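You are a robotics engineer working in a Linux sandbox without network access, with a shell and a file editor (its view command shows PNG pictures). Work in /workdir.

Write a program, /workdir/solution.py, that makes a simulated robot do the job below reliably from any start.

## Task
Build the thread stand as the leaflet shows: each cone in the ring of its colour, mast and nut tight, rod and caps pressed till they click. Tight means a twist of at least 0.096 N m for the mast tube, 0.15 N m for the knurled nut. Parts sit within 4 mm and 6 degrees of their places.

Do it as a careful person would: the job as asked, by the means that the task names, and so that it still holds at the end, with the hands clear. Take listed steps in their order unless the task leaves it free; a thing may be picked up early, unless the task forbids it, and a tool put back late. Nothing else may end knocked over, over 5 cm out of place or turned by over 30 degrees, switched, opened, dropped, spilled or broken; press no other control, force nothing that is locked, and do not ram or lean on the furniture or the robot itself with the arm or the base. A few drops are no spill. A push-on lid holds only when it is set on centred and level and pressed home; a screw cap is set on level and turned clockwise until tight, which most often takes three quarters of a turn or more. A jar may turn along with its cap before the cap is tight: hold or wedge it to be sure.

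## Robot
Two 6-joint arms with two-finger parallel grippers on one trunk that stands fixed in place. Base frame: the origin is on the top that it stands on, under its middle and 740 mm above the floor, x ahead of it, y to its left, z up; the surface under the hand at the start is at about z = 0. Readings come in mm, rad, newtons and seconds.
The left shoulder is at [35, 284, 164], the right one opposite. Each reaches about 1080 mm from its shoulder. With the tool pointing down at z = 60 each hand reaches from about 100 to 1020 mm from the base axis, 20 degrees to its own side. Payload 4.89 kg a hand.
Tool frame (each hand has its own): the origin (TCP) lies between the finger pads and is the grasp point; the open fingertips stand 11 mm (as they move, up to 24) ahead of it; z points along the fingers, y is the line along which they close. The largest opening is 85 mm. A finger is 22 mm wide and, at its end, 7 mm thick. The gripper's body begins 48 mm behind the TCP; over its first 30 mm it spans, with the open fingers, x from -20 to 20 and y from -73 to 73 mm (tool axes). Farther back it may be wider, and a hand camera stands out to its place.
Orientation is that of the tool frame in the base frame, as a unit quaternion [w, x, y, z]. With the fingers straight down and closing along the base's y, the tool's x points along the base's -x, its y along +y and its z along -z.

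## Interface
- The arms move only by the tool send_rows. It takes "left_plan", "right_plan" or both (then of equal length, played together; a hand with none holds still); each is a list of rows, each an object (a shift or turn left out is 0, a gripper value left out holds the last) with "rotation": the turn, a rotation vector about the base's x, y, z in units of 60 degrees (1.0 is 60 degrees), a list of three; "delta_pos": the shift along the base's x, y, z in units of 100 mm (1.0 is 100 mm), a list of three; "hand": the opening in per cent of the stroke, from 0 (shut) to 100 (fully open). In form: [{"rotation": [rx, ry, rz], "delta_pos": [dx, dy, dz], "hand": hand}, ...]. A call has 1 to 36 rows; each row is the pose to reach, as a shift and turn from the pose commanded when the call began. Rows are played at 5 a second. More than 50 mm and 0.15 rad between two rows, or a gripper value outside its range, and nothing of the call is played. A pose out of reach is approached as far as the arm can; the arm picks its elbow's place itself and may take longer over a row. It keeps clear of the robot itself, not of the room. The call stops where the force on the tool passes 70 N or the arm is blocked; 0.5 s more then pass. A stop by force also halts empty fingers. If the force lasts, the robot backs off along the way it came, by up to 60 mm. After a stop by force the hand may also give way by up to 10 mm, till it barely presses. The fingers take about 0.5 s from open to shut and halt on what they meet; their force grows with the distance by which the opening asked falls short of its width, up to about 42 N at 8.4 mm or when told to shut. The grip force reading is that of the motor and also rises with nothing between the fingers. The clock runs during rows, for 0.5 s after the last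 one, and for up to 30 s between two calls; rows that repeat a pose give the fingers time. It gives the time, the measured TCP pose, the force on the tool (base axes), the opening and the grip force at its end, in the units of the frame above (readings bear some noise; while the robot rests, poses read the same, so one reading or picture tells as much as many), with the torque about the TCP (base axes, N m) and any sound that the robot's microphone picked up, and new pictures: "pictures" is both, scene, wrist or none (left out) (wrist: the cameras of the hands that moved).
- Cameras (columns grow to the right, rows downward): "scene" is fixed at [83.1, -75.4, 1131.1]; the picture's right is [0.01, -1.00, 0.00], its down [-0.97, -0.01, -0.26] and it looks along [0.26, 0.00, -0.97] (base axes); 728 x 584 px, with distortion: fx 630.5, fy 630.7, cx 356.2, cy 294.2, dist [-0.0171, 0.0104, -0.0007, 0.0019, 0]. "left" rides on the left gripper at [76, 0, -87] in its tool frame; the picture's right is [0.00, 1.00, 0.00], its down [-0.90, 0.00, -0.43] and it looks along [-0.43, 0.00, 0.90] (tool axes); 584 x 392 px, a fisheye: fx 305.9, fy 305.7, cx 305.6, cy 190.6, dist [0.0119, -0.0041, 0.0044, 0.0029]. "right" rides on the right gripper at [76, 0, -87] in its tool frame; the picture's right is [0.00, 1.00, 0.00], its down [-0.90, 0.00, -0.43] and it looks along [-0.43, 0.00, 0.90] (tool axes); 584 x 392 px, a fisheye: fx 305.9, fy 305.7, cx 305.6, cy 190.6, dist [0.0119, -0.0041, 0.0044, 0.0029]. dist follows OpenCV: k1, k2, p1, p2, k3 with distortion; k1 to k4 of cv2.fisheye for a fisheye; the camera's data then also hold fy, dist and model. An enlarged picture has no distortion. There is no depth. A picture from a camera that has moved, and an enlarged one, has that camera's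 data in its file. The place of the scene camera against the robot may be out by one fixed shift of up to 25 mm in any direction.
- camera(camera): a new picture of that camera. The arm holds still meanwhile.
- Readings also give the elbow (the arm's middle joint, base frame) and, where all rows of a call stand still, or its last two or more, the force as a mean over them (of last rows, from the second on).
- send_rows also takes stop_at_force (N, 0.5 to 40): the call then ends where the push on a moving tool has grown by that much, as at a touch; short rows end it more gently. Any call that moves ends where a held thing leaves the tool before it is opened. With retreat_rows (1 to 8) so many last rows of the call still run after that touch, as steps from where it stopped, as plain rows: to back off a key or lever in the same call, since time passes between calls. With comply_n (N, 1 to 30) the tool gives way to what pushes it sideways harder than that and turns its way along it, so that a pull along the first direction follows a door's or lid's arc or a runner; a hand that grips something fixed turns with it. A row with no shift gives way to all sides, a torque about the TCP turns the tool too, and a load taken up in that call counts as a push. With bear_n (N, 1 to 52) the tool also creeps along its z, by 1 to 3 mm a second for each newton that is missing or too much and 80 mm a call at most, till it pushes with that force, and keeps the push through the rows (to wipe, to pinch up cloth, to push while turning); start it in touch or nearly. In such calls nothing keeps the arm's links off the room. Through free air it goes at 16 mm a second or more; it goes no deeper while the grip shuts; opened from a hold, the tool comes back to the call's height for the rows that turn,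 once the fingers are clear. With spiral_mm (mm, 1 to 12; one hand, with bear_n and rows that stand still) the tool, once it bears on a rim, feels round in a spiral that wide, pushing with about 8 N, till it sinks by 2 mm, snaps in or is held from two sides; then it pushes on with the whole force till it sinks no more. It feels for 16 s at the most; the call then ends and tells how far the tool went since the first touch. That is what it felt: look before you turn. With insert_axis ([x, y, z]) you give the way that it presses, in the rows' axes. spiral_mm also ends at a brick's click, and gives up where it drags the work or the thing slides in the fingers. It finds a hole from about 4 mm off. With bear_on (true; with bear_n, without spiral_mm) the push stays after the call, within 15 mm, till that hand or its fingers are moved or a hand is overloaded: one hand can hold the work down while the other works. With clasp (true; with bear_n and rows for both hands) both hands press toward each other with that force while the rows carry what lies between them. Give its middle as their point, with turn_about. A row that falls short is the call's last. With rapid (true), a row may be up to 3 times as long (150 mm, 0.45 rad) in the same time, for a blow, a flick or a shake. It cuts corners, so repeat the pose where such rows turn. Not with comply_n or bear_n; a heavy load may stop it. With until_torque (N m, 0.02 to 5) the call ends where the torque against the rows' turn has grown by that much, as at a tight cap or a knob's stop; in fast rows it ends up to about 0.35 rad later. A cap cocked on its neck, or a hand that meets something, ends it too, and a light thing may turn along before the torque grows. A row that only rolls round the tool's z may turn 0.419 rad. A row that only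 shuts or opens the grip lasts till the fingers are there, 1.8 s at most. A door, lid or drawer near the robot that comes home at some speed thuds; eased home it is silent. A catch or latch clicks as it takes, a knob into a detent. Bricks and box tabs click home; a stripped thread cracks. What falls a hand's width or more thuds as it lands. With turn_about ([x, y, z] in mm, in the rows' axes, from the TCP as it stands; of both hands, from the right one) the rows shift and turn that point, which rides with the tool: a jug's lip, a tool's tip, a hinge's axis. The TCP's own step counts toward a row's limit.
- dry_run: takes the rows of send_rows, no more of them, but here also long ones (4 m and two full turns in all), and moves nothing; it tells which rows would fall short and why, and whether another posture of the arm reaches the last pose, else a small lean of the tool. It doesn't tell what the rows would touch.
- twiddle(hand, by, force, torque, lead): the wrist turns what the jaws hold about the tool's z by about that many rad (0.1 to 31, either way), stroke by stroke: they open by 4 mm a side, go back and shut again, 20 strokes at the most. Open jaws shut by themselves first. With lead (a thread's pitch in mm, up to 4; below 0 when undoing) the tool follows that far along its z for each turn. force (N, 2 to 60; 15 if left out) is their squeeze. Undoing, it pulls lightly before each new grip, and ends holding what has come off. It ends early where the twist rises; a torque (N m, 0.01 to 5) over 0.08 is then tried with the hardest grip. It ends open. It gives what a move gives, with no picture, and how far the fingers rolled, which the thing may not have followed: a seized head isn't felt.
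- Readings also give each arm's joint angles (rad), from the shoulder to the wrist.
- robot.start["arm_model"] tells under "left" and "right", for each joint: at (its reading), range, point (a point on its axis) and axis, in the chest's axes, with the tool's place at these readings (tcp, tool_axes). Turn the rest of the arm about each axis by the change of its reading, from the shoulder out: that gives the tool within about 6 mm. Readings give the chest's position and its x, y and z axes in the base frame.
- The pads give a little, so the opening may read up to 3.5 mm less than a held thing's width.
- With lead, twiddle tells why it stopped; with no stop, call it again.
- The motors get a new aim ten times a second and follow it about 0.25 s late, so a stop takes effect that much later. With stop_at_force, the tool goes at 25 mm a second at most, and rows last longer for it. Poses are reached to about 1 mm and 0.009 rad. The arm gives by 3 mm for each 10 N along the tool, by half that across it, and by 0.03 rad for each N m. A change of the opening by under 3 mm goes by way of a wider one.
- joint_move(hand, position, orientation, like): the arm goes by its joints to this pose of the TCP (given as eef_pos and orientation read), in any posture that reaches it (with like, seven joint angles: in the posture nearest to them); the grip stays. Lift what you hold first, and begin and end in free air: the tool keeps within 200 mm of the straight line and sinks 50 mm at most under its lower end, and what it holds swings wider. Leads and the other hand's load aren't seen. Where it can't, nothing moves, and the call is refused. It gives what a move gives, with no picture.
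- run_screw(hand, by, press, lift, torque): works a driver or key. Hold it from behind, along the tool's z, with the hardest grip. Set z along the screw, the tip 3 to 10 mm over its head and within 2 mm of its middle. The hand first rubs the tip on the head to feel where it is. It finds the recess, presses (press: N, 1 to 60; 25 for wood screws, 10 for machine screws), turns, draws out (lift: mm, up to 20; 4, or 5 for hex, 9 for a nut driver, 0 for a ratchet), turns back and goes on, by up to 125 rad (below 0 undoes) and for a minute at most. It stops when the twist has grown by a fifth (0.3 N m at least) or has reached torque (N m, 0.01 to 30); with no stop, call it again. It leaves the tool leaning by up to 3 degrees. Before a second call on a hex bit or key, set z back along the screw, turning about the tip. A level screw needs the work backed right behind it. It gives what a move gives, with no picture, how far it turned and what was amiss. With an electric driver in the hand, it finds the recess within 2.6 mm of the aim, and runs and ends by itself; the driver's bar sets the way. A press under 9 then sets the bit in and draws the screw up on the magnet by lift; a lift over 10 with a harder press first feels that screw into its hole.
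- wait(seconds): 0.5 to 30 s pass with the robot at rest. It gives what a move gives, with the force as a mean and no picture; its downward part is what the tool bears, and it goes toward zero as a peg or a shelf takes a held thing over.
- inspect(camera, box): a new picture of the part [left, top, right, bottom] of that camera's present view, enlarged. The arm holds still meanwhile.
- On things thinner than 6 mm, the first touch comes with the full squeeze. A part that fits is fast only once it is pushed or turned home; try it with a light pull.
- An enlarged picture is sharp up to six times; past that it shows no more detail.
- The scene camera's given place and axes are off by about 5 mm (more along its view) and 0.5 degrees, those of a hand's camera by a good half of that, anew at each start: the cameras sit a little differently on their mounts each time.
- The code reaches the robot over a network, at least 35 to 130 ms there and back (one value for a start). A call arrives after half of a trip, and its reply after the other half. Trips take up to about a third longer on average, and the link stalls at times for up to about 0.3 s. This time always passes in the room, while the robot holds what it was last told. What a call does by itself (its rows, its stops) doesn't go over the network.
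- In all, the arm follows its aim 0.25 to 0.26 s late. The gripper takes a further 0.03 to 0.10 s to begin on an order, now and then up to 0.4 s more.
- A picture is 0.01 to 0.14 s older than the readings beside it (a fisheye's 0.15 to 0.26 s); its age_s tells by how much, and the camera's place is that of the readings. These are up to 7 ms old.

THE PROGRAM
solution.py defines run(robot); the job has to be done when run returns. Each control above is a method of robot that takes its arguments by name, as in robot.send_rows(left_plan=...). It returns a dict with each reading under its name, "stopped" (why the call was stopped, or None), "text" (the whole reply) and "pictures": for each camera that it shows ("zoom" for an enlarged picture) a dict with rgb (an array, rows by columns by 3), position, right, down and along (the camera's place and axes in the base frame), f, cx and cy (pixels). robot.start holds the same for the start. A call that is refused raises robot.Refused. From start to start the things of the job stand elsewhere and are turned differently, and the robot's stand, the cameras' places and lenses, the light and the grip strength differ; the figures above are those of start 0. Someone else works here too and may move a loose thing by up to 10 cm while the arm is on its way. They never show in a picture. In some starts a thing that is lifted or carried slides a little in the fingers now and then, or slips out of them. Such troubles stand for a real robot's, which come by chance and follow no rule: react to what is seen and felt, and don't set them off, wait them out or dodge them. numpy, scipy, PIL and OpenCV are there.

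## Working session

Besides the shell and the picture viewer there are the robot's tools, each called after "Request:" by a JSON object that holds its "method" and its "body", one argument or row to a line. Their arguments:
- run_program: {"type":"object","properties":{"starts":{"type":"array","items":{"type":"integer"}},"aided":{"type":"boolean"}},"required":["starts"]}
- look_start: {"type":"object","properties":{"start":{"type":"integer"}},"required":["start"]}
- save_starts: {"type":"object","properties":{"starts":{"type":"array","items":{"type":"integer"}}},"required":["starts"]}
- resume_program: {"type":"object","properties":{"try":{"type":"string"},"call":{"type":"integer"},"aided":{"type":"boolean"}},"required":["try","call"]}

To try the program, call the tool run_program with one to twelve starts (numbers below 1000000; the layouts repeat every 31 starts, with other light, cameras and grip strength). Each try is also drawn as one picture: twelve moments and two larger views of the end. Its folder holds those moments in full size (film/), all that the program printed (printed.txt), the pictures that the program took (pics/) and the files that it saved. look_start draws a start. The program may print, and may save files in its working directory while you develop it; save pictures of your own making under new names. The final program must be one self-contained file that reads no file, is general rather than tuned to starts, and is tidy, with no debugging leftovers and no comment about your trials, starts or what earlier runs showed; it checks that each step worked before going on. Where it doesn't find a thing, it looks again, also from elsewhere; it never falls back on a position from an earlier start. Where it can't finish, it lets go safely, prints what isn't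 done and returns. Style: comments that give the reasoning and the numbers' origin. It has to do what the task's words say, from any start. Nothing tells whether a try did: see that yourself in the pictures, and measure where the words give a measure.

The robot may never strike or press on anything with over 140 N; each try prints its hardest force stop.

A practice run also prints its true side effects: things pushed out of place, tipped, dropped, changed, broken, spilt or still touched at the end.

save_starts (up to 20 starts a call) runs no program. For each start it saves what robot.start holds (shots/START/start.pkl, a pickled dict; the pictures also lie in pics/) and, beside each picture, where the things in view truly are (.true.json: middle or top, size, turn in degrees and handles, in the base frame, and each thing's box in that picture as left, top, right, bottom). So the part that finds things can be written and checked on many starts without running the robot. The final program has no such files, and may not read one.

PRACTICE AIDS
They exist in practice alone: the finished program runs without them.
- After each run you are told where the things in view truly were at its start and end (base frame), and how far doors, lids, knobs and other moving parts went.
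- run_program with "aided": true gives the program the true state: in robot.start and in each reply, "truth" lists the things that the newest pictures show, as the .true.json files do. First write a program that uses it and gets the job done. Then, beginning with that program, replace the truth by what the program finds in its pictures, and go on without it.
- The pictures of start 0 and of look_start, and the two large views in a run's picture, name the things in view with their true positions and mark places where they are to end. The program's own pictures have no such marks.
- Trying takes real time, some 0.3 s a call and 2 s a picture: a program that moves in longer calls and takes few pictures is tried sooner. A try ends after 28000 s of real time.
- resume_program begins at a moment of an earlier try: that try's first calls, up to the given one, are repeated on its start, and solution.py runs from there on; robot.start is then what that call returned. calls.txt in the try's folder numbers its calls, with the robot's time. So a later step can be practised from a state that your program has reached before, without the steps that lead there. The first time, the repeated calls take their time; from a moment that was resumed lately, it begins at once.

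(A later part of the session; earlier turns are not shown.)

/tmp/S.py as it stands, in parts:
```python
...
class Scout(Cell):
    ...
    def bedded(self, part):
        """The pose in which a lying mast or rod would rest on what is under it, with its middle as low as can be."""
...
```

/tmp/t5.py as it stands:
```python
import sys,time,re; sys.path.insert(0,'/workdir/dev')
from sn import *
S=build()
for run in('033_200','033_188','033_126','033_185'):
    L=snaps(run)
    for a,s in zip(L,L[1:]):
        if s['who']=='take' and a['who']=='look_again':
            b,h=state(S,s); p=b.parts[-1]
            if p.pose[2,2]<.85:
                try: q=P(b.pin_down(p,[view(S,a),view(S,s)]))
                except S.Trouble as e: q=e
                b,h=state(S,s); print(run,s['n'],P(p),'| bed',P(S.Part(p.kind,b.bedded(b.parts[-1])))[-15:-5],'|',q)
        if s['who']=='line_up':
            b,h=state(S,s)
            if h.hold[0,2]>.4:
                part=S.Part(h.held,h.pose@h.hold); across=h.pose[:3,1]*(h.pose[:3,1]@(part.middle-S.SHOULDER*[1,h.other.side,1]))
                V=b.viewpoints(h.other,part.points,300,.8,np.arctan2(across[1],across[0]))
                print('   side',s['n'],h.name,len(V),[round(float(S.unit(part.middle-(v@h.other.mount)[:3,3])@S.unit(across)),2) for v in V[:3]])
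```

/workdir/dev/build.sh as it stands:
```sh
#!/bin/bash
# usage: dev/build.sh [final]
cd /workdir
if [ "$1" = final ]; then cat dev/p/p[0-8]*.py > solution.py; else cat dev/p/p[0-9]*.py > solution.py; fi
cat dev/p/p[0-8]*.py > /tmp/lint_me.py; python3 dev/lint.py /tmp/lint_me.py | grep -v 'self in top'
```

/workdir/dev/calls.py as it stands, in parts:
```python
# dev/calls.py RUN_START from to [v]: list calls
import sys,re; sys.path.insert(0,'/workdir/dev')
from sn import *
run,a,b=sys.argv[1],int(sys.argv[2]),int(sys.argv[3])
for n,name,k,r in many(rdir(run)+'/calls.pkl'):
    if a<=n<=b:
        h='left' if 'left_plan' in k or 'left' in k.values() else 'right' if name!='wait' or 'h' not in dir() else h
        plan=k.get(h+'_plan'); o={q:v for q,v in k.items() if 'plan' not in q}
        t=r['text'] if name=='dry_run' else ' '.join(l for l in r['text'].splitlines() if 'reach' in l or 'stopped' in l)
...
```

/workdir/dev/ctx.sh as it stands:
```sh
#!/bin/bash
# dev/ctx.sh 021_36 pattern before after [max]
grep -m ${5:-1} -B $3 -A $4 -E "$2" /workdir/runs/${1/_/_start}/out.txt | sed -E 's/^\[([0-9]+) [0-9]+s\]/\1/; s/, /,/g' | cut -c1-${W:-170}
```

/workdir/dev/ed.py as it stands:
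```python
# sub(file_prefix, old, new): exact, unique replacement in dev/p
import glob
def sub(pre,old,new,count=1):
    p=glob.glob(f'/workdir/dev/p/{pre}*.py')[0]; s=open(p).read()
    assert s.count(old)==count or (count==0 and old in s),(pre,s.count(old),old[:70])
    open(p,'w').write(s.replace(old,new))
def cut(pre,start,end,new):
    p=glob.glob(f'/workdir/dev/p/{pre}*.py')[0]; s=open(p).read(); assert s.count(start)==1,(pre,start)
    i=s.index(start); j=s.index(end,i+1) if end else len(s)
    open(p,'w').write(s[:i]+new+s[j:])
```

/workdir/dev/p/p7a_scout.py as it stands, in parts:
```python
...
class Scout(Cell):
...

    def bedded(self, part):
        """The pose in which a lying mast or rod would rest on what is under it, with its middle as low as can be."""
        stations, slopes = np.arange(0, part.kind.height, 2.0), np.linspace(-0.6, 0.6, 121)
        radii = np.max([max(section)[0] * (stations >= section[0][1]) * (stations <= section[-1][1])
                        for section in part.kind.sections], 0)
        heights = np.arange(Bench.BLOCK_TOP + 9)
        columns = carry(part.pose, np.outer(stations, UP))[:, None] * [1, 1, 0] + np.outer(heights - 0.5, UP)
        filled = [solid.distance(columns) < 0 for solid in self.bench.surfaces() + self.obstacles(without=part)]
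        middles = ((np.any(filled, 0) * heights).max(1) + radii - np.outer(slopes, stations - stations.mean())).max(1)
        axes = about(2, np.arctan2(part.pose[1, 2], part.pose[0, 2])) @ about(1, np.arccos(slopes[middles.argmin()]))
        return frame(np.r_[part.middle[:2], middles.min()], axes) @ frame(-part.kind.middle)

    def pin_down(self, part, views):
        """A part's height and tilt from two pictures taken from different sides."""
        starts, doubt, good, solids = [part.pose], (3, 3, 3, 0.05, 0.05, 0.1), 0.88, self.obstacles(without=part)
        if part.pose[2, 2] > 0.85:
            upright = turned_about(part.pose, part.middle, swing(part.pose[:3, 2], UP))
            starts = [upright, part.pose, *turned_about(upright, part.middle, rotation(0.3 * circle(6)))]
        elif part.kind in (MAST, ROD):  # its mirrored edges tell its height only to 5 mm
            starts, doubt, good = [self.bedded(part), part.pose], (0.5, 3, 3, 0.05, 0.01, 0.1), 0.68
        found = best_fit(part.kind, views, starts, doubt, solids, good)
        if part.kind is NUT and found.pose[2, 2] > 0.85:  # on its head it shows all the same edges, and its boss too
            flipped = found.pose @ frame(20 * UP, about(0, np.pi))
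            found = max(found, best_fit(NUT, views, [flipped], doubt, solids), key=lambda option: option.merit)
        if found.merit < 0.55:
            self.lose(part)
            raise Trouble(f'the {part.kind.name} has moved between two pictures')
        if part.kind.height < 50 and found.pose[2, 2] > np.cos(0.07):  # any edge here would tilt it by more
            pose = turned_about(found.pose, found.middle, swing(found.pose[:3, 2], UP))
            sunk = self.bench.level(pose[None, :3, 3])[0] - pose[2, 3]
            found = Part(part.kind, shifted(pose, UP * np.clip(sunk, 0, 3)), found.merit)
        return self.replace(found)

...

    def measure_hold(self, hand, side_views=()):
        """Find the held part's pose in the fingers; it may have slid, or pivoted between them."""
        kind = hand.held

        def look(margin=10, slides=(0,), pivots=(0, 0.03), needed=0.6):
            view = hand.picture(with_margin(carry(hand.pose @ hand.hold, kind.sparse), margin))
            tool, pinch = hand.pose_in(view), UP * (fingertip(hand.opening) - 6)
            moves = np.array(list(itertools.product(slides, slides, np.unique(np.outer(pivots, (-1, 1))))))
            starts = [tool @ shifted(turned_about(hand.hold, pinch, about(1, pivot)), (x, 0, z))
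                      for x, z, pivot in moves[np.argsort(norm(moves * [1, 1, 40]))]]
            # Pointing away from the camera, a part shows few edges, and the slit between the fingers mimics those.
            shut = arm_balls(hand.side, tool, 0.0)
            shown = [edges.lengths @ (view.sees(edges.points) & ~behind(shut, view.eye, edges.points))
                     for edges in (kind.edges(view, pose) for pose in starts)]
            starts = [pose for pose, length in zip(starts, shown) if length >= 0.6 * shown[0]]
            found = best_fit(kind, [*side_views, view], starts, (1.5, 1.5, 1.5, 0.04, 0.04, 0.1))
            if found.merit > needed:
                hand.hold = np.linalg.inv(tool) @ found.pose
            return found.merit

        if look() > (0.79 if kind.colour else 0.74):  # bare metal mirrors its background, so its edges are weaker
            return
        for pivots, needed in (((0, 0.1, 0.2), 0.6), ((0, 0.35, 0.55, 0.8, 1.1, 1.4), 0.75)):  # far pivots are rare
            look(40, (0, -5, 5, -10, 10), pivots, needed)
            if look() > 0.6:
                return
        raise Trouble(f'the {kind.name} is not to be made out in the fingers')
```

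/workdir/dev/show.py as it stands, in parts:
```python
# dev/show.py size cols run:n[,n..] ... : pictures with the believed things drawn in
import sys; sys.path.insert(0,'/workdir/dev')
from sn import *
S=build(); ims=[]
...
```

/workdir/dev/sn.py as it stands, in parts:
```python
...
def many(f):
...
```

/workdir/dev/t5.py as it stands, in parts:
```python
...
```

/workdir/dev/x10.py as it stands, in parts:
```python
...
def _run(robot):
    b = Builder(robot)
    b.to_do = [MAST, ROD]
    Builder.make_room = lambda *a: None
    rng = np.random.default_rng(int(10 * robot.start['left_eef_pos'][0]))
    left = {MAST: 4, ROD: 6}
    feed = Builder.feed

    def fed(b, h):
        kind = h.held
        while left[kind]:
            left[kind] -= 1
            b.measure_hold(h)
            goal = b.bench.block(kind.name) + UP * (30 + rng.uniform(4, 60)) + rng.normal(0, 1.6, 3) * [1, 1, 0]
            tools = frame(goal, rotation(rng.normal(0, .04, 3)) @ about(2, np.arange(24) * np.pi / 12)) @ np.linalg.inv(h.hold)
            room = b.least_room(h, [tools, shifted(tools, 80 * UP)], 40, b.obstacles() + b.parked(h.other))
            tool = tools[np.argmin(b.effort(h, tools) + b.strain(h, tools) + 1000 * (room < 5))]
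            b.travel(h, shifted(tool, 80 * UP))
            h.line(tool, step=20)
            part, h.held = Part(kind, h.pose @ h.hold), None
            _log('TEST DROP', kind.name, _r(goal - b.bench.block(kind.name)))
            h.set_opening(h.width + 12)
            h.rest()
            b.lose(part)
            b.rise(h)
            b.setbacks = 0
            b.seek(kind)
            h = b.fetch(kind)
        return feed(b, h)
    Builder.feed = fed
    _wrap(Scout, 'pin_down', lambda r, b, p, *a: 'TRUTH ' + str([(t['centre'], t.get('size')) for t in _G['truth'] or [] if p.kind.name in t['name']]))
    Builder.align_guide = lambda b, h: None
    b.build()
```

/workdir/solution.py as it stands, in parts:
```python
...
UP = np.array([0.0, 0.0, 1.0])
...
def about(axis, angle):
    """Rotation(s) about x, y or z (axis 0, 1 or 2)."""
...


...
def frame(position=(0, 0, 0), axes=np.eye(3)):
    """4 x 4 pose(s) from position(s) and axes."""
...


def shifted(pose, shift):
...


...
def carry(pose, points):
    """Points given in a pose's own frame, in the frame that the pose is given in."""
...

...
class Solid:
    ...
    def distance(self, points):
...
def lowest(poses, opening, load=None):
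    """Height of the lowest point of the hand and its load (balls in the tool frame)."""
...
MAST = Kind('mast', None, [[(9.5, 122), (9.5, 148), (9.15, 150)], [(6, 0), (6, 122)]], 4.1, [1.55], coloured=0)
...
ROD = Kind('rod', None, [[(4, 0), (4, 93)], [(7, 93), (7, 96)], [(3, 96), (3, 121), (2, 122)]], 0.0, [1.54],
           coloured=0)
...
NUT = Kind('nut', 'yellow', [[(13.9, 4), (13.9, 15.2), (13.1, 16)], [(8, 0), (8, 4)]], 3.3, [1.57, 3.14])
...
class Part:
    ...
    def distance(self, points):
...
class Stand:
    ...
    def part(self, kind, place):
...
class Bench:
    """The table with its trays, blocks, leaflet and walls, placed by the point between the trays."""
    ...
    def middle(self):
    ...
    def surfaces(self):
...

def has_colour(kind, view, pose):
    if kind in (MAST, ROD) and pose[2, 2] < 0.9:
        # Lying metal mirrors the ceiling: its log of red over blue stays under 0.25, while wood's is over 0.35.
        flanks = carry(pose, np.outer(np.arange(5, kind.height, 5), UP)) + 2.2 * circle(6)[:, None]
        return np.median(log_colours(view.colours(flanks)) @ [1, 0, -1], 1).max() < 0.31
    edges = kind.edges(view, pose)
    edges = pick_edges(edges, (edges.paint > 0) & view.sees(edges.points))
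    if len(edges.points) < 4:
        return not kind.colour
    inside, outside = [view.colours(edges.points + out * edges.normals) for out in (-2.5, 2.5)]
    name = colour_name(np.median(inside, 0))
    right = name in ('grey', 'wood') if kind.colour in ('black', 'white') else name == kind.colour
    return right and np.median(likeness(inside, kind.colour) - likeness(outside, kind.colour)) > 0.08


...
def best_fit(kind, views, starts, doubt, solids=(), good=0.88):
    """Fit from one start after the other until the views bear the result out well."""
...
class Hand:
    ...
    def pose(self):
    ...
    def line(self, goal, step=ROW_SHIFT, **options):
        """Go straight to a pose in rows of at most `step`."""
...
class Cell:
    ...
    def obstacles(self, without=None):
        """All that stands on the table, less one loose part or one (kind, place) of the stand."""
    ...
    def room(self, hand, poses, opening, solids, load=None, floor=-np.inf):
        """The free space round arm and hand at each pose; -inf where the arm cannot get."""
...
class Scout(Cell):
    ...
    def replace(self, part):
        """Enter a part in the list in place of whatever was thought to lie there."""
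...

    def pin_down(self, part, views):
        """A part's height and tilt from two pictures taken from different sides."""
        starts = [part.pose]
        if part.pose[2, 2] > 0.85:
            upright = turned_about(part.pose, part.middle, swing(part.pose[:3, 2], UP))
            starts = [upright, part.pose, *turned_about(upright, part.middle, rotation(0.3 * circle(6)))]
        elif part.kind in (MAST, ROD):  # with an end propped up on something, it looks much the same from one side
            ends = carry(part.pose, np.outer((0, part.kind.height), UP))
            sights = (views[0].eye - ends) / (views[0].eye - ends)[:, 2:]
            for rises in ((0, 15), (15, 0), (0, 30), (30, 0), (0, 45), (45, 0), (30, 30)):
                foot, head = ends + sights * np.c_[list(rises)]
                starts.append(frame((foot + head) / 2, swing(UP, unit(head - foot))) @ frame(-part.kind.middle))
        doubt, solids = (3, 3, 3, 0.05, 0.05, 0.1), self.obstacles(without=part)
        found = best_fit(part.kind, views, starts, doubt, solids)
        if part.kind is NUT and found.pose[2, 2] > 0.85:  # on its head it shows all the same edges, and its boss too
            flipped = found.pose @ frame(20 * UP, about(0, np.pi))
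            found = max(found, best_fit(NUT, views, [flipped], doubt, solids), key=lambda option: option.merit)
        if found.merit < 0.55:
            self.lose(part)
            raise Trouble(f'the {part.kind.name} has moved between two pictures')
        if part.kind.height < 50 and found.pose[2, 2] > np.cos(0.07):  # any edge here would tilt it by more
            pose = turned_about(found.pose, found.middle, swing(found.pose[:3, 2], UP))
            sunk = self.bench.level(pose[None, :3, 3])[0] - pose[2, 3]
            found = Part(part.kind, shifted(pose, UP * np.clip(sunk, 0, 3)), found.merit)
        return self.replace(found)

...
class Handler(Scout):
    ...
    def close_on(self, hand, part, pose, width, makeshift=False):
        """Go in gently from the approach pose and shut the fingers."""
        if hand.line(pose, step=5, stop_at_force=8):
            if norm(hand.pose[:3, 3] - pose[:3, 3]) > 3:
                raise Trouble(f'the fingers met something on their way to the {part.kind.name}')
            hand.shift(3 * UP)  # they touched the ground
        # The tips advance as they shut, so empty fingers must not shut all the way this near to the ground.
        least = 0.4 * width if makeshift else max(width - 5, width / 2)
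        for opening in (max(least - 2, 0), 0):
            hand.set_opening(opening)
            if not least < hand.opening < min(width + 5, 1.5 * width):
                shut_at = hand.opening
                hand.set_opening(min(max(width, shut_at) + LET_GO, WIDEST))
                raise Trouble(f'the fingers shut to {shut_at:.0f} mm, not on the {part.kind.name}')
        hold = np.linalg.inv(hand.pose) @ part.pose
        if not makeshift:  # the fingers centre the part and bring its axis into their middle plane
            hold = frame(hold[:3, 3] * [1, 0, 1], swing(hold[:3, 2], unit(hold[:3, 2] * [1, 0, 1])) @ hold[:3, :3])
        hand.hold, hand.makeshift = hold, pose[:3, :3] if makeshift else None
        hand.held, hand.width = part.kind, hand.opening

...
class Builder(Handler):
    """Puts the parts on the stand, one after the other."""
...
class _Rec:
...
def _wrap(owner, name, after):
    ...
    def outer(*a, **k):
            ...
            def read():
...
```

```bash
cd /workdir; python3 - <<'E'
import sys; sys.path.insert(0,'/workdir/dev')
from ed import *
cut('p7a','''    def bedded(self, part):''','''    def pin_down(self''','')
sub('p7a','''        starts, doubt, good, solids = [part.pose], (3, 3, 3, 0.05, 0.05, 0.1), 0.88, self.obstacles(without=part)
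''','''        starts, doubt, solids = [part.pose], (3, 3, 3, 0.05, 0.05, 0.1), self.obstacles(without=part)
''')
cut('p7a','''        elif part.kind in (MAST, ROD):  # its mirrored''','''        if part.kind is NUT and found''','''        elif part.kind in (MAST, ROD):  # its edges tell its height only to 5 mm, and it often leans on its block
            starts = [bedded(part, self.bench.surfaces() + props, views[0].eye) for props in (solids, [])]
            doubt = 1, 3, 3, 0.05, 0.02, 0.1
        found = best_fit(part.kind, views, starts, doubt, solids)
''')
sub('p4','''def has_colour(kind, view, pose):''','''def bedded(part, solids, eye):
    """The pose in which a lying mast or rod, as seen from an eye, would rest on solids: with its middle lowest."""
    stations, slopes = np.arange(0, part.kind.height, 2.0), np.linspace(-0.6, 0.6, 121)
    radii = np.max([max(section)[0] * (stations >= section[0][1]) * (stations <= section[-1][1])
                    for section in part.kind.sections], 0)
    heights = np.arange(Bench.BLOCK_TOP + 9)
    columns = carry(part.pose, np.outer(stations, UP))[:, None] * [1, 1, 0] + np.outer(heights - 0.5, UP)
    ground = (np.any([solid.distance(columns) < 0 for solid in solids], 0) * heights).max(1)
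    rises = (ground + radii - np.outer(slopes, stations - stations.mean())).max(1) - part.middle[2]
    axes = about(2, np.arctan2(part.pose[1, 2], part.pose[0, 2])) @ about(1, np.arccos(slopes[rises.argmin()]))
    sight = eye - part.middle
    return frame(part.middle + sight * rises.min() / sight[2], axes) @ frame(-part.kind.middle)


def has_colour(kind, view, pose):''')
E
sed -i 's/,.| bed.,P(S.Part(p.kind,b.bedded(b.parts\[-1\])))\[-15:-5\]//; s/if h.hold\[0,2\]>.4/if 0/' /tmp/t5.py; python3 /tmp/t5.py | cut -c5-
python3 - <<'E'
s=open('/workdir/dev/x10.py').read()
s=s.replace("            tool = tools[np","            if room.max() < 5:\n                break\n            tool = tools[np").replace("{MAST: 4, ROD: 6}","{MAST: 1, ROD: 2}").replace("10 * robot","11 * robot")
s=s[:s.index("    _wrap(Scout, 'pin_down'")]+s[s.index("    Builder.align_guide"):]
open('/workdir/dev/x10.py','w').write(s)
E
dev/build.sh; cat dev/x10.py >> solution.py; python3 -m py_compile solution.py
```

```text
200 134 mast[291, -229, 13] t87 m0.87 | mast[290, -229, 14] t89 m0.93
200 158 mast[284, -86, 16] t89 m0.89 | mast[285, -86, 17] t89 m0.92
200 270 rod[444, -266, 10] t90 m0.78 | rod[444, -265, 28] t107 m0.85
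200 286 rod[434, -263, 10] t88 m0.80 | rod[434, -262, 14] t87 m0.82
200 318 rod[493, -264, 11] t90 m0.77 | rod[492, -264, 27] t108 m0.84
200 335 rod[492, -264, 10] t89 m0.76 | rod[492, -264, 27] t108 m0.86
200 369 rod[437, -156, 8] t89 m0.81 | rod[437, -155, 14] t91 m0.86
200 395 rod[249, -71, 9] t88 m0.87 | rod[250, -72, 14] t91 m0.75
200 472 rod[409, -171, 9] t88 m0.67 | rod[409, -170, 15] t86 m0.68
200 493 rod[408, -168, 10] t88 m0.77 | rod[409, -169, 13] t87 m0.87
200 517 rod[458, -389, 5] t92 m0.73 | rod[458, -389, 7] t88 m0.87
200 553 rod[340, -295, 8] t86 m0.68 | rod[340, -294, 13] t90 m0.78
200 585 rod[428, -174, 10] t88 m0.79 | rod[428, -174, 14] t88 m0.89
188 162 mast[519, -188, 9] t91 m0.68 | mast[519, -188, 26] t103 m0.78
188 191 mast[433, -378, 8] t89 m0.87 | mast[433, -378, 9] t88 m0.89
126 129 mast[405, -322, 7] t91 m0.74 | mast[405, -322, 11] t92 m0.80
126 169 mast[541, -211, 12] t90 m0.74 | mast[542, -211, 13] t92 m0.85
126 195 mast[436, -378, 9] t89 m0.79 | mast[436, -378, 9] t88 m0.81
126 310 rod[400, -245, 11] t88 m0.70 | rod[400, -245, 15] t87 m0.83
126 340 rod[444, -370, 9] t88 m0.62 | rod[444, -370, 6] t88 m0.63
126 372 rod[410, -115, 10] t88 m0.70 | rod[410, -115, 14] t86 m0.82
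126 467 rod[264, -110, 10] t89 m0.86 | rod[264, -110, 13] t88 m0.92
126 498 rod[260, -140, 9] t88 m0.77 | rod[260, -141, 13] t87 m0.90
185 142 mast[504, -201, 11] t89 m0.65 | mast[504, -202, 14] t91 m0.74
185 169 mast[446, -387, 12] t88 m0.84 | mast[447, -387, 9] t88 m0.64
185 203 mast[399, -220, 13] t89 m0.78 | mast[400, -220, 31] t102 m0.95
long lines: []
```

```bash
cd /workdir; W=130 dev/ctx.sh 033_200 "fingers shut to 0" 2 0; python3 dev/calls.py 033_200 274 278;  python3 dev/calls.py 033_200 322 327; python3 dev/calls.py 033_200 339 342; W=130 dev/ctx.sh 033_200 "close_on rod" 2 0 | grep -v "line F8" | head -24; grep -n "def fingertip" -A6 dev/p/p1*.py
```

```text
270 plan_grasp rod right c78 lean25 open26 direct=True 
274 line F8 free short[0.6,-0.5,0.5] F[1.1,0.6,0.1] 
setback: the fingers shut to 0 mm,not on the rod
274 send_rows r (26, array([  33.4,   43. , -116.7]), None) {'stop_at_force': 8} [419.6, -320.0, 32.5] [1.1, 0.6, 0.1] 25.5  
275 send_rows r (1, array([0., 0., 0.]), 1.0000000000000002)  [419.5, -320.2, 32.7] [0.5, -0.1, 1.3] 0.0  
276 send_rows r (1, array([0., 0., 0.]), 20.823529411764707)  [419.5, -320.2, 32.8] [-0.5, 0.5, 0.2] 17.7  
277 dry_run r (5, array([-32.8, -42.3, 114.6]), None)      every row is in reach
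278 send_rows r (8, array([-32.8, -42.3, 114.6]), None)  [386.3, -363.2, 146.6] [-0.2, -0.1, 1.1] 17.7  
322 send_rows r (25, array([   3.3,   35.1, -117.3]), None) {'stop_at_force': 8} [502.8, -319.0, 31.3] [0.3, -0.2, -0.7] 25.5  
323 send_rows r (1, array([0., 0., 0.]), 1.0000000000000002)  [503.6, -319.8, 33.8] [-0.6, -1.9, 6.4] 0.0  
324 send_rows r (1, array([0., 0., 0.]), 20.823529411764707)  [503.7, -319.9, 34.1] [-0.9, -0.2, 1.0] 17.8  
325 dry_run r (5, array([ -3.2, -34.5, 115.3]), None)      every row is in reach
326 send_rows r (7, array([ -3.2, -34.5, 115.3]), None)  [500.5, -352.2, 145.0] [0.6, 0.2, 0.3] 17.8  
327 dry_run r (6, array([-22.7, 144.4,  74.4]), None)      every row is in reach
339 send_rows r (24, array([   1.6,   28.2, -115.7]), None) {'stop_at_force': 8} [505.8, -316.5, 31.2] [0.6, -0.1, 0.5] 25.6  
340 send_rows r (1, array([0., 0., 0.]), 1.0000000000000002)  [505.7, -316.6, 31.2] [-0.2, -0.6, 0.8] 5.6  
341 send_rows r (1, array([0., 0., 0.]), 0.0)  [505.8, -316.6, 31.2] [-0.2, -1.0, 0.1] 5.6  
342 dry_run r (5, array([  0. ,   0. , 113.4]), None)      every row is in reach
240 plan_grasp rod right c0 lean1 open26 direct=True 
246 close_on rod w5.7 off[-0.5,-0.2,0.2] F[-0.7,0.4,1.2] 
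72:def fingertip(opening):
73-    """How far the tips stand ahead of the TCP: 11 mm open, 24 shut, on a 57 mm link."""
74-    return np.sqrt(57.15 ** 2 - (opening / 2 - 5.3) ** 2) - 32.4
75-
76-
77-def hand_balls(opening, load=None):
78-    """Rows of x, y, z, radius (tool frame): balls that fill the gripper, its camera and its load."""
```

```bash
cd /workdir; python3 - <<'E'
import sys; sys.path.insert(0,'/workdir/dev')
from ed import *
sub('p7b','''        if hand.line(pose, step=5, stop_at_force=8):
''','''        deeper = 2.5 * (part.kind is ROD and not part.in_block)  # the tips would squeeze so thin a thing out
        if hand.line(shifted(pose, -deeper * UP), step=5, stop_at_force=8):
''')
E
dev/build.sh; cat dev/x10.py >> solution.py; python3 -m py_compile solution.py
```

```text
long lines: []
```

Request:
{"method": "run_program", "body": {
  "starts": [200,188,126,185,198,133],
  "aided": true
}}

```text
start 200: the program ran to its end; ended at 735 s after 395 calls; force stops 0; side effects: none; picture: runs/034_start200/film.png
truly, at the start (base frame, mm): thread stand base middle [374.0, 118.0, 71.0], turned -93.0 degrees; felt pad middle [367.0, 300.0, 14.0], turned -128.0 degrees; cone holder middle [229.0, 192.0, 19.0], turned 118.0 degrees; thread cone middle [349.0, 392.0, 58.0], turned -14.0 degrees; felt pad middle [208.0, 434.0, 11.0], turned -31.0 degrees; cone holder middle [609.0, -177.0, 19.0], turned -162.0 degrees; thread cone middle [618.0, 515.0, 50.0], turned -30.0 degrees; felt pad middle [174.0, 564.0, 6.0], turned -60.0 degrees; cone holder middle [334.0, -379.0, 19.0], turned 74.0 degrees; thread cone middle [384.0, 555.0, 58.0], turned -2.0 degrees; felt pad middle [265.0, 263.0, 12.0], turned 4.0 degrees; cone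 holder middle [235.0, -189.0, 27.0], turned 170.0 degrees; thread cone middle [539.0, 443.0, 54.0], turned 95.0 degrees; thread guide middle [447.0, -88.0, 16.0], turned 90.0 degrees; spool cap middle [134.0, -276.0, 9.0], turned -71.0 degrees; spool cap middle [98.0, -181.0, 9.0], turned 68.0 degrees
truly, at the end (base frame, mm): thread stand base middle [374.0, 118.0, 71.0], turned -93.0 degrees; felt pad middle [367.0, 300.0, 14.0], turned -128.0 degrees; cone holder middle [229.0, 192.0, 19.0], turned 118.0 degrees; thread cone middle [349.0, 392.0, 58.0], turned -14.0 degrees; felt pad middle [208.0, 434.0, 11.0], turned -31.0 degrees; cone holder middle [609.0, -177.0, 19.0], turned -162.0 degrees; thread cone middle [618.0, 515.0, 50.0], turned -30.0 degrees; felt pad middle [174.0, 564.0, 6.0], turned -60.0 degrees; cone holder middle [334.0, -379.0, 19.0], turned 74.0 degrees; thread cone middle [384.0, 555.0, 58.0], turned -2.0 degrees; felt pad middle [265.0, 263.0, 12.0], turned 4.0 degrees; cone holder middle [235.0, -189.0, 27.0], turned 170.0 degrees; thread cone middle [539.0, 443.0, 54.0], turned 95.0 degrees; thread guide middle [447.0, -88.0, 16.0], turned 90.0 degrees; spool cap middle [134.0, -276.0, 9.0], turned -71.0 degrees; spool cap middle [98.0, -181.0, 9.0], turned 68.0 degrees

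start 188: the program ran to its end; ended at 495 s after 263 calls; force stops 0; side effects: stand rod is still touched; picture: runs/034_start188/film.png
truly, at the start (base frame, mm): thread stand base middle [402.0, 148.0, 71.0], turned -80.0 degrees; felt pad middle [343.0, 326.0, 14.0], turned 168.0 degrees; cone holder middle [612.0, -202.0, 19.0], turned -126.0 degrees; thread cone middle [345.0, 421.0, 58.0], turned -68.0 degrees; felt pad middle [215.0, 168.0, 6.0], turned -173.0 degrees; cone holder middle [278.0, -200.0, 27.0], turned -45.0 degrees; thread cone middle [551.0, 524.0, 50.0], turned -135.0 degrees; felt pad middle [194.0, 328.0, 14.0], turned -79.0 degrees; cone holder middle [395.0, -179.0, 27.0], turned -150.0 degrees; thread cone middle [312.0, 511.0, 58.0], turned -25.0 degrees; felt pad middle [454.0, 329.0, 14.0], turned -12.0 degrees; cone holder middle [262.0, -6.0, 25.0], turned -148.0 degrees; thread cone middle [228.0, 244.0, 54.0], turned 87.0 degrees; thread guide middle [447.0, -41.0, 16.0], turned -10.0 degrees; spool cap middle [276.0, -285.0, 17.0], turned -143.0 degrees; spool cap middle [336.0, -49.0, 17.0], turned -171.0 degrees
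truly, at the end (base frame, mm): thread stand base middle [402.0, 148.0, 71.0], turned -80.0 degrees; felt pad middle [343.0, 326.0, 14.0], turned 168.0 degrees; cone holder middle [612.0, -202.0, 19.0], turned -126.0 degrees; thread cone middle [345.0, 421.0, 58.0], turned -68.0 degrees; felt pad middle [215.0, 168.0, 6.0], turned -173.0 degrees; cone holder middle [278.0, -200.0, 27.0], turned -45.0 degrees; thread cone middle [551.0, 524.0, 50.0], turned -135.0 degrees; felt pad middle [194.0, 328.0, 14.0], turned -79.0 degrees; cone holder middle [395.0, -179.0, 27.0], turned -150.0 degrees; thread cone middle [312.0, 511.0, 58.0], turned -25.0 degrees; felt pad middle [454.0, 329.0, 14.0], turned -12.0 degrees; cone holder middle [262.0, -6.0, 25.0], turned -148.0 degrees; thread cone middle [228.0, 244.0, 54.0], turned 87.0 degrees; thread guide middle [445.0, -31.0, 16.0], turned -45.0 degrees; spool cap middle [276.0, -285.0, 17.0], turned -143.0 degrees; spool cap middle [336.0, -49.0, 17.0], turned -171.0 degrees

start 126: the program ran to its end; ended at 685 s after 397 calls; force stops 0; side effects: none; picture: runs/034_start126/film.png
truly, at the start (base frame, mm): thread stand base middle [402.0, 148.0, 71.0], turned -80.0 degrees; felt pad middle [343.0, 326.0, 14.0], turned 168.0 degrees; cone holder middle [612.0, -202.0, 19.0], turned -126.0 degrees; thread cone middle [345.0, 421.0, 58.0], turned -68.0 degrees; felt pad middle [215.0, 168.0, 6.0], turned -173.0 degrees; cone holder middle [278.0, -200.0, 27.0], turned -45.0 degrees; thread cone middle [551.0, 524.0, 50.0], turned -135.0 degrees; felt pad middle [194.0, 328.0, 14.0], turned -79.0 degrees; cone holder middle [395.0, -179.0, 27.0], turned -150.0 degrees; thread cone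 middle [312.0, 511.0, 58.0], turned -25.0 degrees; felt pad middle [454.0, 329.0, 14.0], turned -12.0 degrees; cone holder middle [262.0, -6.0, 25.0], turned -148.0 degrees; thread cone middle [228.0, 244.0, 54.0], turned 87.0 degrees; thread guide middle [447.0, -41.0, 16.0], turned -10.0 degrees; spool cap middle [276.0, -285.0, 17.0], turned -143.0 degrees; spool cap middle [336.0, -49.0, 17.0], turned -171.0 degrees
truly, at the end (base frame, mm): thread stand base middle [402.0, 148.0, 71.0], turned -80.0 degrees; felt pad middle [343.0, 326.0, 14.0], turned 168.0 degrees; cone holder middle [612.0, -202.0, 19.0], turned -126.0 degrees; thread cone middle [345.0, 421.0, 58.0], turned -68.0 degrees; felt pad middle [215.0, 168.0, 6.0], turned -173.0 degrees; cone holder middle [278.0, -200.0, 27.0], turned -45.0 degrees; thread cone middle [551.0, 524.0, 50.0], turned -135.0 degrees; felt pad middle [194.0, 328.0, 14.0], turned -79.0 degrees; cone holder middle [395.0, -179.0, 27.0], turned -150.0 degrees; thread cone middle [312.0, 511.0, 58.0], turned -25.0 degrees; felt pad middle [454.0, 329.0, 14.0], turned -12.0 degrees; cone holder middle [263.0, -6.0, 25.0], turned -148.0 degrees; thread cone middle [228.0, 244.0, 54.0], turned 87.0 degrees; thread guide middle [447.0, -41.0, 16.0], turned -10.0 degrees; spool cap middle [276.0, -285.0, 17.0], turned -143.0 degrees; spool cap middle [336.0, -49.0, 17.0], turned -171.0 degrees

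start 185: the program ran to its end; ended at 762 s after 421 calls; force stops 0; side effects: none; picture: runs/034_start185/film.png
truly, at the start (base frame, mm): thread stand base middle [367.0, 142.0, 71.0], turned -97.0 degrees; felt pad middle [602.0, 525.0, 6.0], turned -172.0 degrees; cone holder middle [90.0, -166.0, 19.0], turned 11.0 degrees; thread cone middle [501.0, 446.0, 58.0], turned -14.0 degrees; felt pad middle [196.0, 129.0, 6.0], turned 141.0 degrees; cone holder middle [305.0, -25.0, 27.0], turned 160.0 degrees; thread cone middle [182.0, 606.0, 50.0], turned 32.0 degrees; felt pad middle [280.0, 578.0, 11.0], turned 174.0 degrees; cone holder middle [629.0, -117.0, 19.0], turned 99.0 degrees; thread cone middle [262.0, 381.0, 58.0], turned -14.0 degrees; felt pad middle [381.0, 378.0, 14.0], turned -45.0 degrees; cone holder middle [166.0, -284.0, 19.0], turned 107.0 degrees; thread cone middle [404.0, 522.0, 58.0], turned 169.0 degrees; thread guide middle [454.0, -43.0, 16.0], turned 7.0 degrees; spool cap middle [175.0, -13.0, 9.0], turned -74.0 degrees; spool cap middle [278.0, -199.0, 17.0], turned 137.0 degrees
truly, at the end (base frame, mm): thread stand base middle [368.0, 141.0, 71.0], turned -97.0 degrees; felt pad middle [602.0, 525.0, 6.0], turned -172.0 degrees; cone holder middle [90.0, -166.0, 19.0], turned 11.0 degrees; thread cone middle [501.0, 446.0, 58.0], turned -14.0 degrees; felt pad middle [196.0, 129.0, 6.0], turned 141.0 degrees; cone holder middle [305.0, -25.0, 27.0], turned 160.0 degrees; thread cone middle [182.0, 606.0, 50.0], turned 32.0 degrees; felt pad middle [280.0, 578.0, 11.0], turned 174.0 degrees; cone holder middle [629.0, -117.0, 19.0], turned 99.0 degrees; thread cone middle [262.0, 381.0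, 58.0], turned -14.0 degrees; felt pad middle [381.0, 378.0, 14.0], turned -45.0 degrees; cone holder middle [166.0, -284.0, 19.0], turned 107.0 degrees; thread cone middle [404.0, 522.0, 58.0], turned 169.0 degrees; thread guide middle [454.0, -43.0, 16.0], turned 7.0 degrees; spool cap middle [175.0, -13.0, 9.0], turned -74.0 degrees; spool cap middle [278.0, -199.0, 17.0], turned 137.0 degrees

start 198: the program ran to its end; ended at 839 s after 428 calls; force stops 1, the hardest at 70 N; side effects: none; picture: runs/034_start198/film.png
truly, at the start (base frame, mm): thread stand base middle [356.0, 47.0, 71.0], turned 169.0 degrees; felt pad middle [263.0, 425.0, 14.0], turned -134.0 degrees; cone holder middle [370.0, -98.0, 23.0], turned -2.0 degrees; thread cone middle [422.0, 403.0, 58.0], turned -4.0 degrees; felt pad middle [291.0, 213.0, 14.0], turned -139.0 degrees; cone holder middle [649.0, -370.0, 19.0], turned 81.0 degrees; thread cone middle [175.0, 501.0, 50.0], turned 175.0 degrees; felt pad middle [215.0, 332.0, 12.0], turned -10.0 degrees; cone holder middle [375.0, -305.0, 27.0], turned 106.0 degrees; thread cone middle [150.0, 237.0, 50.0], turned 75.0 degrees; felt pad middle [569.0, 470.0, 6.0], turned 65.0 degrees; cone holder middle [345.0, -404.0, 27.0], turned 128.0 degrees; thread cone middle [557.0, 378.0, 50.0], turned 175.0 degrees; thread guide middle [360.0, -197.0, 16.0], turned -90.0 degrees; spool cap middle [168.0, 19.0, 9.0], turned 1.0 degrees; spool cap middle [229.0, -391.0, 17.0], turned -1.0 degrees
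truly, at the end (base frame, mm): thread stand base middle [356.0, 47.0, 71.0], turned 169.0 degrees; felt pad middle [263.0, 425.0, 14.0], turned -134.0 degrees; cone holder middle [370.0, -98.0, 23.0], turned -2.0 degrees; thread cone middle [422.0, 403.0, 58.0], turned -4.0 degrees; felt pad middle [291.0, 213.0, 14.0], turned -139.0 degrees; cone holder middle [649.0, -370.0, 19.0], turned 81.0 degrees; thread cone middle [175.0, 501.0, 50.0], turned 175.0 degrees; felt pad middle [215.0, 332.0, 12.0], turned -10.0 degrees; cone holder middle [375.0, -305.0, 27.0], turned 106.0 degrees; thread cone middle [150.0, 237.0, 50.0], turned 75.0 degrees; felt pad middle [569.0, 470.0, 6.0], turned 65.0 degrees; cone holder middle [345.0, -404.0, 27.0], turned 128.0 degrees; thread cone middle [557.0, 378.0, 50.0], turned 175.0 degrees; thread guide middle [360.0, -197.0, 16.0], turned -90.0 degrees; spool cap middle [168.0, 19.0, 9.0], turned 1.0 degrees; spool cap middle [229.0, -391.0, 17.0], turned -1.0 degrees

start 133: the program ran to its end; ended at 2159 s after 872 calls; force stops 0; side effects: none; picture: runs/034_start133/film.png
truly, at the start (base frame, mm): thread stand base middle [284.0, -74.0, 71.0], turned 78.0 degrees; felt pad middle [265.0, 196.0, 14.0], turned 15.0 degrees; cone holder middle [368.0, -546.0, 19.0], turned 160.0 degrees; thread cone middle [259.0, 89.0, 58.0], turned -141.0 degrees; felt pad middle [576.0, 380.0, 6.0], turned -142.0 degrees; cone holder middle [195.0, -422.0, 19.0], turned 132.0 degrees; thread cone middle [615.0, 207.0, 50.0], turned -56.0 degrees; felt pad middle [428.0, 93.0, 14.0], turned 149.0 degrees; cone holder middle [581.0, -428.0, 19.0], turned -65.0 degrees; thread cone middle [140.0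, 282.0, 50.0], turned 176.0 degrees; felt pad middle [320.0, 448.0, 6.0], turned 22.0 degrees; cone holder middle [395.0, -463.0, 27.0], turned -29.0 degrees; thread cone middle [462.0, 203.0, 58.0], turned -73.0 degrees; thread guide middle [119.0, -281.0, 8.0], turned -80.0 degrees; spool cap middle [139.0, -504.0, 9.0], turned -151.0 degrees; spool cap middle [412.0, -385.0, 17.0], turned 19.0 degrees
truly, at the end (base frame, mm): thread stand base middle [284.0, -74.0, 71.0], turned 78.0 degrees; felt pad middle [265.0, 196.0, 14.0], turned 15.0 degrees; cone holder middle [368.0, -546.0, 19.0], turned 160.0 degrees; thread cone middle [259.0, 89.0, 58.0], turned -141.0 degrees; felt pad middle [576.0, 380.0, 6.0], turned -142.0 degrees; cone holder middle [195.0, -422.0, 19.0], turned 132.0 degrees; thread cone middle [615.0, 207.0, 50.0], turned -56.0 degrees; felt pad middle [428.0, 93.0, 14.0], turned 149.0 degrees; cone holder middle [607.0, -430.0, 19.0], turned 0.0 degrees; thread cone middle [140.0, 282.0, 50.0], turned 176.0 degrees; felt pad middle [320.0, 448.0, 6.0], turned 22.0 degrees; cone holder middle [575.0, -582.0, 19.0], turned 90.0 degrees; thread cone middle [462.0, 203.0, 58.0], turned -73.0 degrees; thread guide middle [119.0, -281.0, 8.0], turned -80.0 degrees; spool cap middle [139.0, -504.0, 9.0], turned -151.0 degrees; spool cap middle [308.0, -282.0, 17.0], turned 26.0 degrees
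```

```bash
cd /workdir; for s in 200 188 126 185 198 133; do echo == $s; grep -E "TEST DROP|pin_down (mast|rod)|setback|CRASH|Trouble|END|peck|sight_foot|set_down|1sv|STOPPED send" runs/034_start$s/out.txt | sed -E 's/^\[([0-9]+) [0-9]+s\]/\1/; s/\(cpu.*//; s/, /,/g; s/(pin_down.*) d\[.*/\1/; s/measure_hold//;s/axis.*//' | cut -c1-90 | uniq -c | sed 's/^ *1 //'; done
```

```text
== 200
102 pin_down mast[469,-266,83] t0 m0.88
116 TEST DROP mast [0.3,-2.5,77.6]
132 pin_down mast[437,-206,16] t89 m0.72
152  1sv m0.77 foot[-132.3,-1.2,55.3] d[-0.3,-1.2,0.4] 
169  1sv m0.83 foot[-131.5,-1.2,55.0] d[0.8,-0.0,-0.3] 
192 peck mast False foot-top[0.3,-1.1,3.3] 
206  1sv m0.72 foot[-130.9,-1.5,53.9] d[0.6,-0.3,-1.1] 
223  1sv m0.80 foot[-131.1,-1.4,53.7] d[-0.3,0.1,-0.3] 
233 peck mast True foot-top[-1.6,-0.5,-10.2] 
267 pin_down rod[469,-197,70] t1 m0.85
280 TEST DROP rod [1.3,1.6,88.8]
294 pin_down rod[396,-210,14] t89 m0.59
310 TEST DROP rod [-5.3,-1.9,67.6]
327 pin_down rod[389,-161,15] t87 m0.85
352  1sv m0.66 foot[-97.9,-0.0,77.7] d[-1.7,-0.0,0.5] 
362 sight_foot None foot[-97.9,-0.0,77.7] 
368 sight_foot None foot[-97.9,-0.0,77.7] 
374 sight_foot None foot[-97.9,-0.0,77.7] 
381 sight_foot None foot[-97.9,-0.0,77.7] 
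385 peck rod True foot-top[0.0,1.0,-14.2] 
395 END wall 1304 cpu 296
== 188
99 pin_down mast[468,-265,80] t0 m0.86
113 TEST DROP mast [1.5,-1.3,48.7]
129 pin_down mast[452,-260,102] t13 m0.91
153 peck mast True foot-top[1.1,0.2,-10.4] 
174 pin_down rod[466,-195,69] t0 m0.92
188 TEST DROP rod [-1.2,2.3,60.8]
205 pin_down rod[422,-103,14] t88 m0.71
231  1sv m0.83 foot[-107.1,-0.7,53.7] d[1.0,-0.0,2.6] 
249  1sv m0.83 foot[-108.3,-1.6,53.4] d[-1.2,-0.9,-0.3] 
258 sight_foot None foot[-108.3,-1.6,53.4] 
263 peck rod True foot-top[-0.0,0.3,-12.9] 
263 CRASH (caught) Traceback (most recent call last):
263 CRASH Traceback (most recent call last):
263 END wall 764 cpu 85
== 126
95 pin_down mast[469,-266,82] t0 m0.84
109 TEST DROP mast [0.9,-1.0,53.8]
127 pin_down mast[393,-234,32] t101 m0.87
147 set_down mast[446,-382,9] t90 m0.70 
155 pin_down mast[447,-380,9] t88 m0.93
177  1sv m0.72 foot[-117.8,-1.0,88.7] d[0.5,-1.0,0.4] 
199 peck mast True foot-top[-1.5,0.0,-9.2] 
232 pin_down rod[468,-196,69] t1 m0.89
240 STOPPED send_rows stopped in row 6 (right hand): the held thing left the tool; the com
setback: the rod slipped out of the fingers
255 pin_down rod[468,-195,68] t0 m0.88
268 TEST DROP rod [-0.4,-1.4,63.3]
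287 pin_down rod[453,-132,13] t89 m0.71
setback: the rod is not to be made out in the fingers
326 set_down rod[387,643,14] t90 m0.70 
336 pin_down rod[391,643,5] t87 m0.73
358  1sv m0.91 foot[-108.4,-0.3,16.0] d[-0.0,-0.3,-2.0] 
375  1sv m0.85 foot[-108.8,-0.6,17.2] d[-0.5,-0.3,1.1] 
383 sight_foot None foot[-108.8,-0.6,17.2] 
387 peck rod True foot-top[0.4,0.2,-12.4] 
397 END wall 1031 cpu 146
== 185
112 pin_down mast[469,-265,82] t1 m0.90
125 TEST DROP mast [-3.4,1.9,84.0]
141 pin_down mast[578,-407,8] t89 m0.91
159 set_down mast[450,-381,10] t90 m0.70 
169 pin_down mast[450,-381,9] t88 m0.65
190  1sv m0.91 foot[-133.5,-1.6,55.9] d[-2.3,-1.6,0.3] 
199 peck mast True foot-top[-1.0,0.5,-10.1] 
231 pin_down rod[468,-197,69] t1 m0.90
244 TEST DROP rod [2.1,0.2,86.0]
259 pin_down rod[469,-194,69] t3 m0.86
272 TEST DROP rod [-1.7,1.4,54.3]
287 pin_down rod[357,-196,14] t87 m0.91
308  1sv m0.86 foot[-107.7,-2.4,46.4] d[-1.5,-2.4,-1.2] 
323  1sv m0.87 foot[-107.9,-2.1,46.6] d[-0.2,0.3,0.2] 
331 sight_foot None foot[-107.9,-2.1,46.6] 
338 sight_foot None foot[-107.9,-2.1,46.6] 
345 sight_foot None foot[-107.9,-2.1,46.6] 
351 sight_foot None foot[-107.9,-2.1,46.6] 
357 sight_foot None foot[-107.9,-2.1,46.6] 
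358 peck rod False foot-top[-0.5,1.6,2.3] 
369  1sv m0.89 foot[-108.2,-2.2,46.4] d[-0.3,-0.1,-0.2] 
386  1sv m0.90 foot[-107.9,-2.4,46.5] d[0.4,-0.2,0.0] 
394 sight_foot None foot[-107.9,-2.4,46.5] 
401 sight_foot None foot[-107.9,-2.4,46.5] 
407 sight_foot None foot[-107.9,-2.4,46.5] 
411 peck rod True foot-top[-0.3,0.3,-13.0] 
421 END wall 1158 cpu 156
== 198
134 pin_down mast[466,-366,85] t1 m0.86
147 TEST DROP mast [-2.5,-0.8,59.9]
162 pin_down mast[537,-339,30] t106 m0.88
182 set_down mast[449,-480,10] t90 m0.70 
setback: the mast is no longer where it was
195 pin_down mast[450,-480,8] t88 m0.86
222  1sv m0.96 foot[-130.6,-1.1,52.4] d[1.4,-1.1,-2.0] 
242  1sv m0.91 foot[-130.5,-0.8,52.9] d[0.2,0.3,0.6] 
252 peck mast True foot-top[-0.1,0.9,-9.0] 
286 pin_down rod[466,-295,72] t1 m0.92
300 TEST DROP rod [1.2,1.8,75.7]
317 pin_down rod[393,-253,14] t87 m0.91
332 set_down rod[460,-483,6] t87 m0.70 
340 pin_down rod[457,-483,7] t89 m0.85
358 TEST DROP rod [2.4,-2.4,73.0]
372 pin_down rod[380,-278,13] t88 m0.83
392  1sv m0.80 foot[-110.4,-1.2,20.3] d[-0.7,-1.2,-0.6] 
407  1sv m0.80 foot[-110.0,-1.2,20.8] d[0.4,-0.1,0.5] 
415 sight_foot None foot[-110.0,-1.2,20.8] 
419 peck rod True foot-top[-0.0,0.2,-13.6] 
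428 END wall 1296 cpu 268
== 133
100 pin_down mast[467,-464,82] t0 m0.86
114 TEST DROP mast [1.2,1.5,57.2]
setback: the right hand cannot get at the mast
154 set_down cap[307,-281,18] t0 m0.70 
setback: the right hand cannot get at the mast
setback: the fingers met something on their way to the holder
198 set_down holder[516,-580,21] t0 m0.70 
setback: the right hand cannot get at the mast
229 set_down holder[517,-580,21] t0 m0.70 
255 set_down holder[576,-581,21] t0 m0.70 
283 set_down holder[606,-429,21] t0 m0.70 
312 set_down cap[456,-581,11] t0 m0.70 
336 set_down cap[455,-580,11] t0 m0.70 
setback: the mast does not come to lie so that it can be fitted
362 set_down cap[456,-582,10] t0 m0.70 
386 set_down cap[456,-580,11] t0 m0.70 
415 set_down cap[456,-580,11] t0 m0.70 
441 set_down cap[456,-581,11] t0 m0.70 
470 set_down cap[366,-461,19] t0 m0.70 
setback: the mast does not come to lie so that it can be fitted
497 set_down cap[546,-490,10] t0 m0.70 
522 set_down cap[456,-581,11] t0 m0.70 
547 set_down cap[457,-580,11] t0 m0.70 
573 set_down cap[456,-581,10] t0 m0.70 
598 set_down cap[456,-580,11] t0 m0.70 
setback: the mast does not come to lie so that it can be fitted
627 set_down cap[366,-461,19] t0 m0.70 
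652 set_down cap[455,-581,11] t0 m0.70 
678 set_down cap[456,-581,10] t0 m0.70 
705 set_down cap[366,-461,18] t0 m0.70 
731 set_down cap[456,-581,10] t0 m0.70 
setback: the mast does not come to lie so that it can be fitted
761 set_down cap[546,-342,11] t0 m0.70 
setback: no hand can get at the mast
776 pin_down mast[401,-414,32] t101 m0.91
797 set_down mast[451,-586,9] t90 m0.70 
805 pin_down mast[452,-589,9] t88 m0.59
816 STOPPED send_rows stopped in row 8 (right hand): the held thing left the tool; the com
setback: the mast slipped out of the fingers
setback: the mast is no longer where it was
837 pin_down mast[569,-523,9] t88 m0.70
854 set_down mast[450,-584,11] t90 m0.70 
864 pin_down mast[450,-583,9] t88 m0.72
872 STOPPED send_rows stopped in row 7 (right hand): the held thing left the tool; the com
setback: the mast slipped out of the fingers
872 CRASH Traceback (most recent call last):
    raise Trouble('twelve attempts failed')
<run_path>.Trouble: twelve attempts failed
872 END wall 4351 cpu 2338
```

```bash
cd /workdir; grep -A40 "CRASH (caught)" runs/034_start188/out.txt | grep -vE "outer|inner|^ *[\^~]+$" | sed -n 8,22p | cut -c1-150; python3 - <<'E'
import sys; sys.path.insert(0,'/workdir/dev')
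from sn import many
for c in many('/workdir/runs/034_start198/calls.pkl'):
    if c[3].get('stopped') and ('70' in c[3]['stopped'] or 'force' in c[3]['stopped']): print(c[0],c[1],{k:v for k,v in c[2].items() if 'plan' not in k},c[3]['stopped'][:200])
E
grep -oE "^\[[0-9]+ .*take_in.*" runs/034_start133/out.txt | sed -E 's/^\[([0-9]+).*(mast\[[^;(]*).*/\1 \2/; s/, /,/g' | grep mast | head -12 | cut -c1-60; python3 dev/show.py 600 2 034_133:120+,125+
```

```text
  File "solution.py", line 2532, in lowered
    lower(b, h)
  File "solution.py", line 2197, in lower
    way = self.stand.pose[2, 3] + SEATS[kind].touch - (hand.aim @ hand.hold)[2, 3]
KeyError: None

[263 495s] CRASH Traceback (most recent call last):
  File "solution.py", line 2608, in run
    _run(_Rec(robot))
  File "solution.py", line 2648, in _run
    b.build()
  File "solution.py", line 2388, in build
    self.persist(self.add, kind)
  File "solution.py", line 2345, in persist
    return step(*arguments)
180 send_rows {'stop_at_force': 5} stopped in row 24 (right hand): the force on the tool changed by as much as was asked; the commanded pose now lies on the row's line, as far along as the tool got
248 send_rows {'stop_at_force': 4} stopped in row 4 (right hand): the force on the tool changed by as much as was asked; the commanded pose now lies on the row's line, as far along as the tool got
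252 send_rows {'stop_at_force': 4} stopped in row 7 (right hand): the force on the tool changed by as much as was asked; the commanded pose now lies on the row's line, as far along as the tool got
253 send_rows {'stop_at_force': 5} stopped in row 2 (right hand): the force on the tool changed by as much as was asked; the commanded pose now lies on the row's line, as far along as the tool got
267 send_rows {'stop_at_force': 5} stopped in row 2 (right hand): the force on the tool changed by as much as was asked; the commanded pose now lies on the row's line, as far along as the tool got
344 send_rows {'stop_at_force': 8} stopped in row 25 (right hand): the force on the tool passed its limit at 70 N (the readings are from after the stop); the commanded pose is now the measured one
376 send_rows {'stop_at_force': 8} stopped in row 23 (right hand): the force on the tool changed by as much as was asked; the commanded pose now lies on the row's line, as far along as the tool got
413 send_rows {'stop_at_force': 4} stopped in row 4 (right hand): the force on the tool changed by as much as was asked; the commanded pose now lies on the row's line, as far along as the tool got
420 send_rows {'stop_at_force': 5} stopped in row 5 (right hand): the force on the tool changed by as much as was asked; the commanded pose now lies on the row's line, as far along as the tool got
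86 mast[466,-462,83] t1 m0.85
96 mast[468,-464,83] t1 m0.87
121 mast[422,-428,12] t89 m0.74 
126 mast[425,-435,11] t88 m0.77 
158 mast[425,-434,9] t86 m0.76
202 mast[426,-435,9] t85 m0.74 
767 mast[402,-418,13] t93 m0.80
771 mast[401,-414,14] t96 m0.69 
801 mast[453,-589,11] t87 m0.56 
825 mast[568,-522,10] t88 m0.56
829 mast[569,-523,10] t89 m0.68 
833 mast[569,-524,10] t88 m0.53 
```

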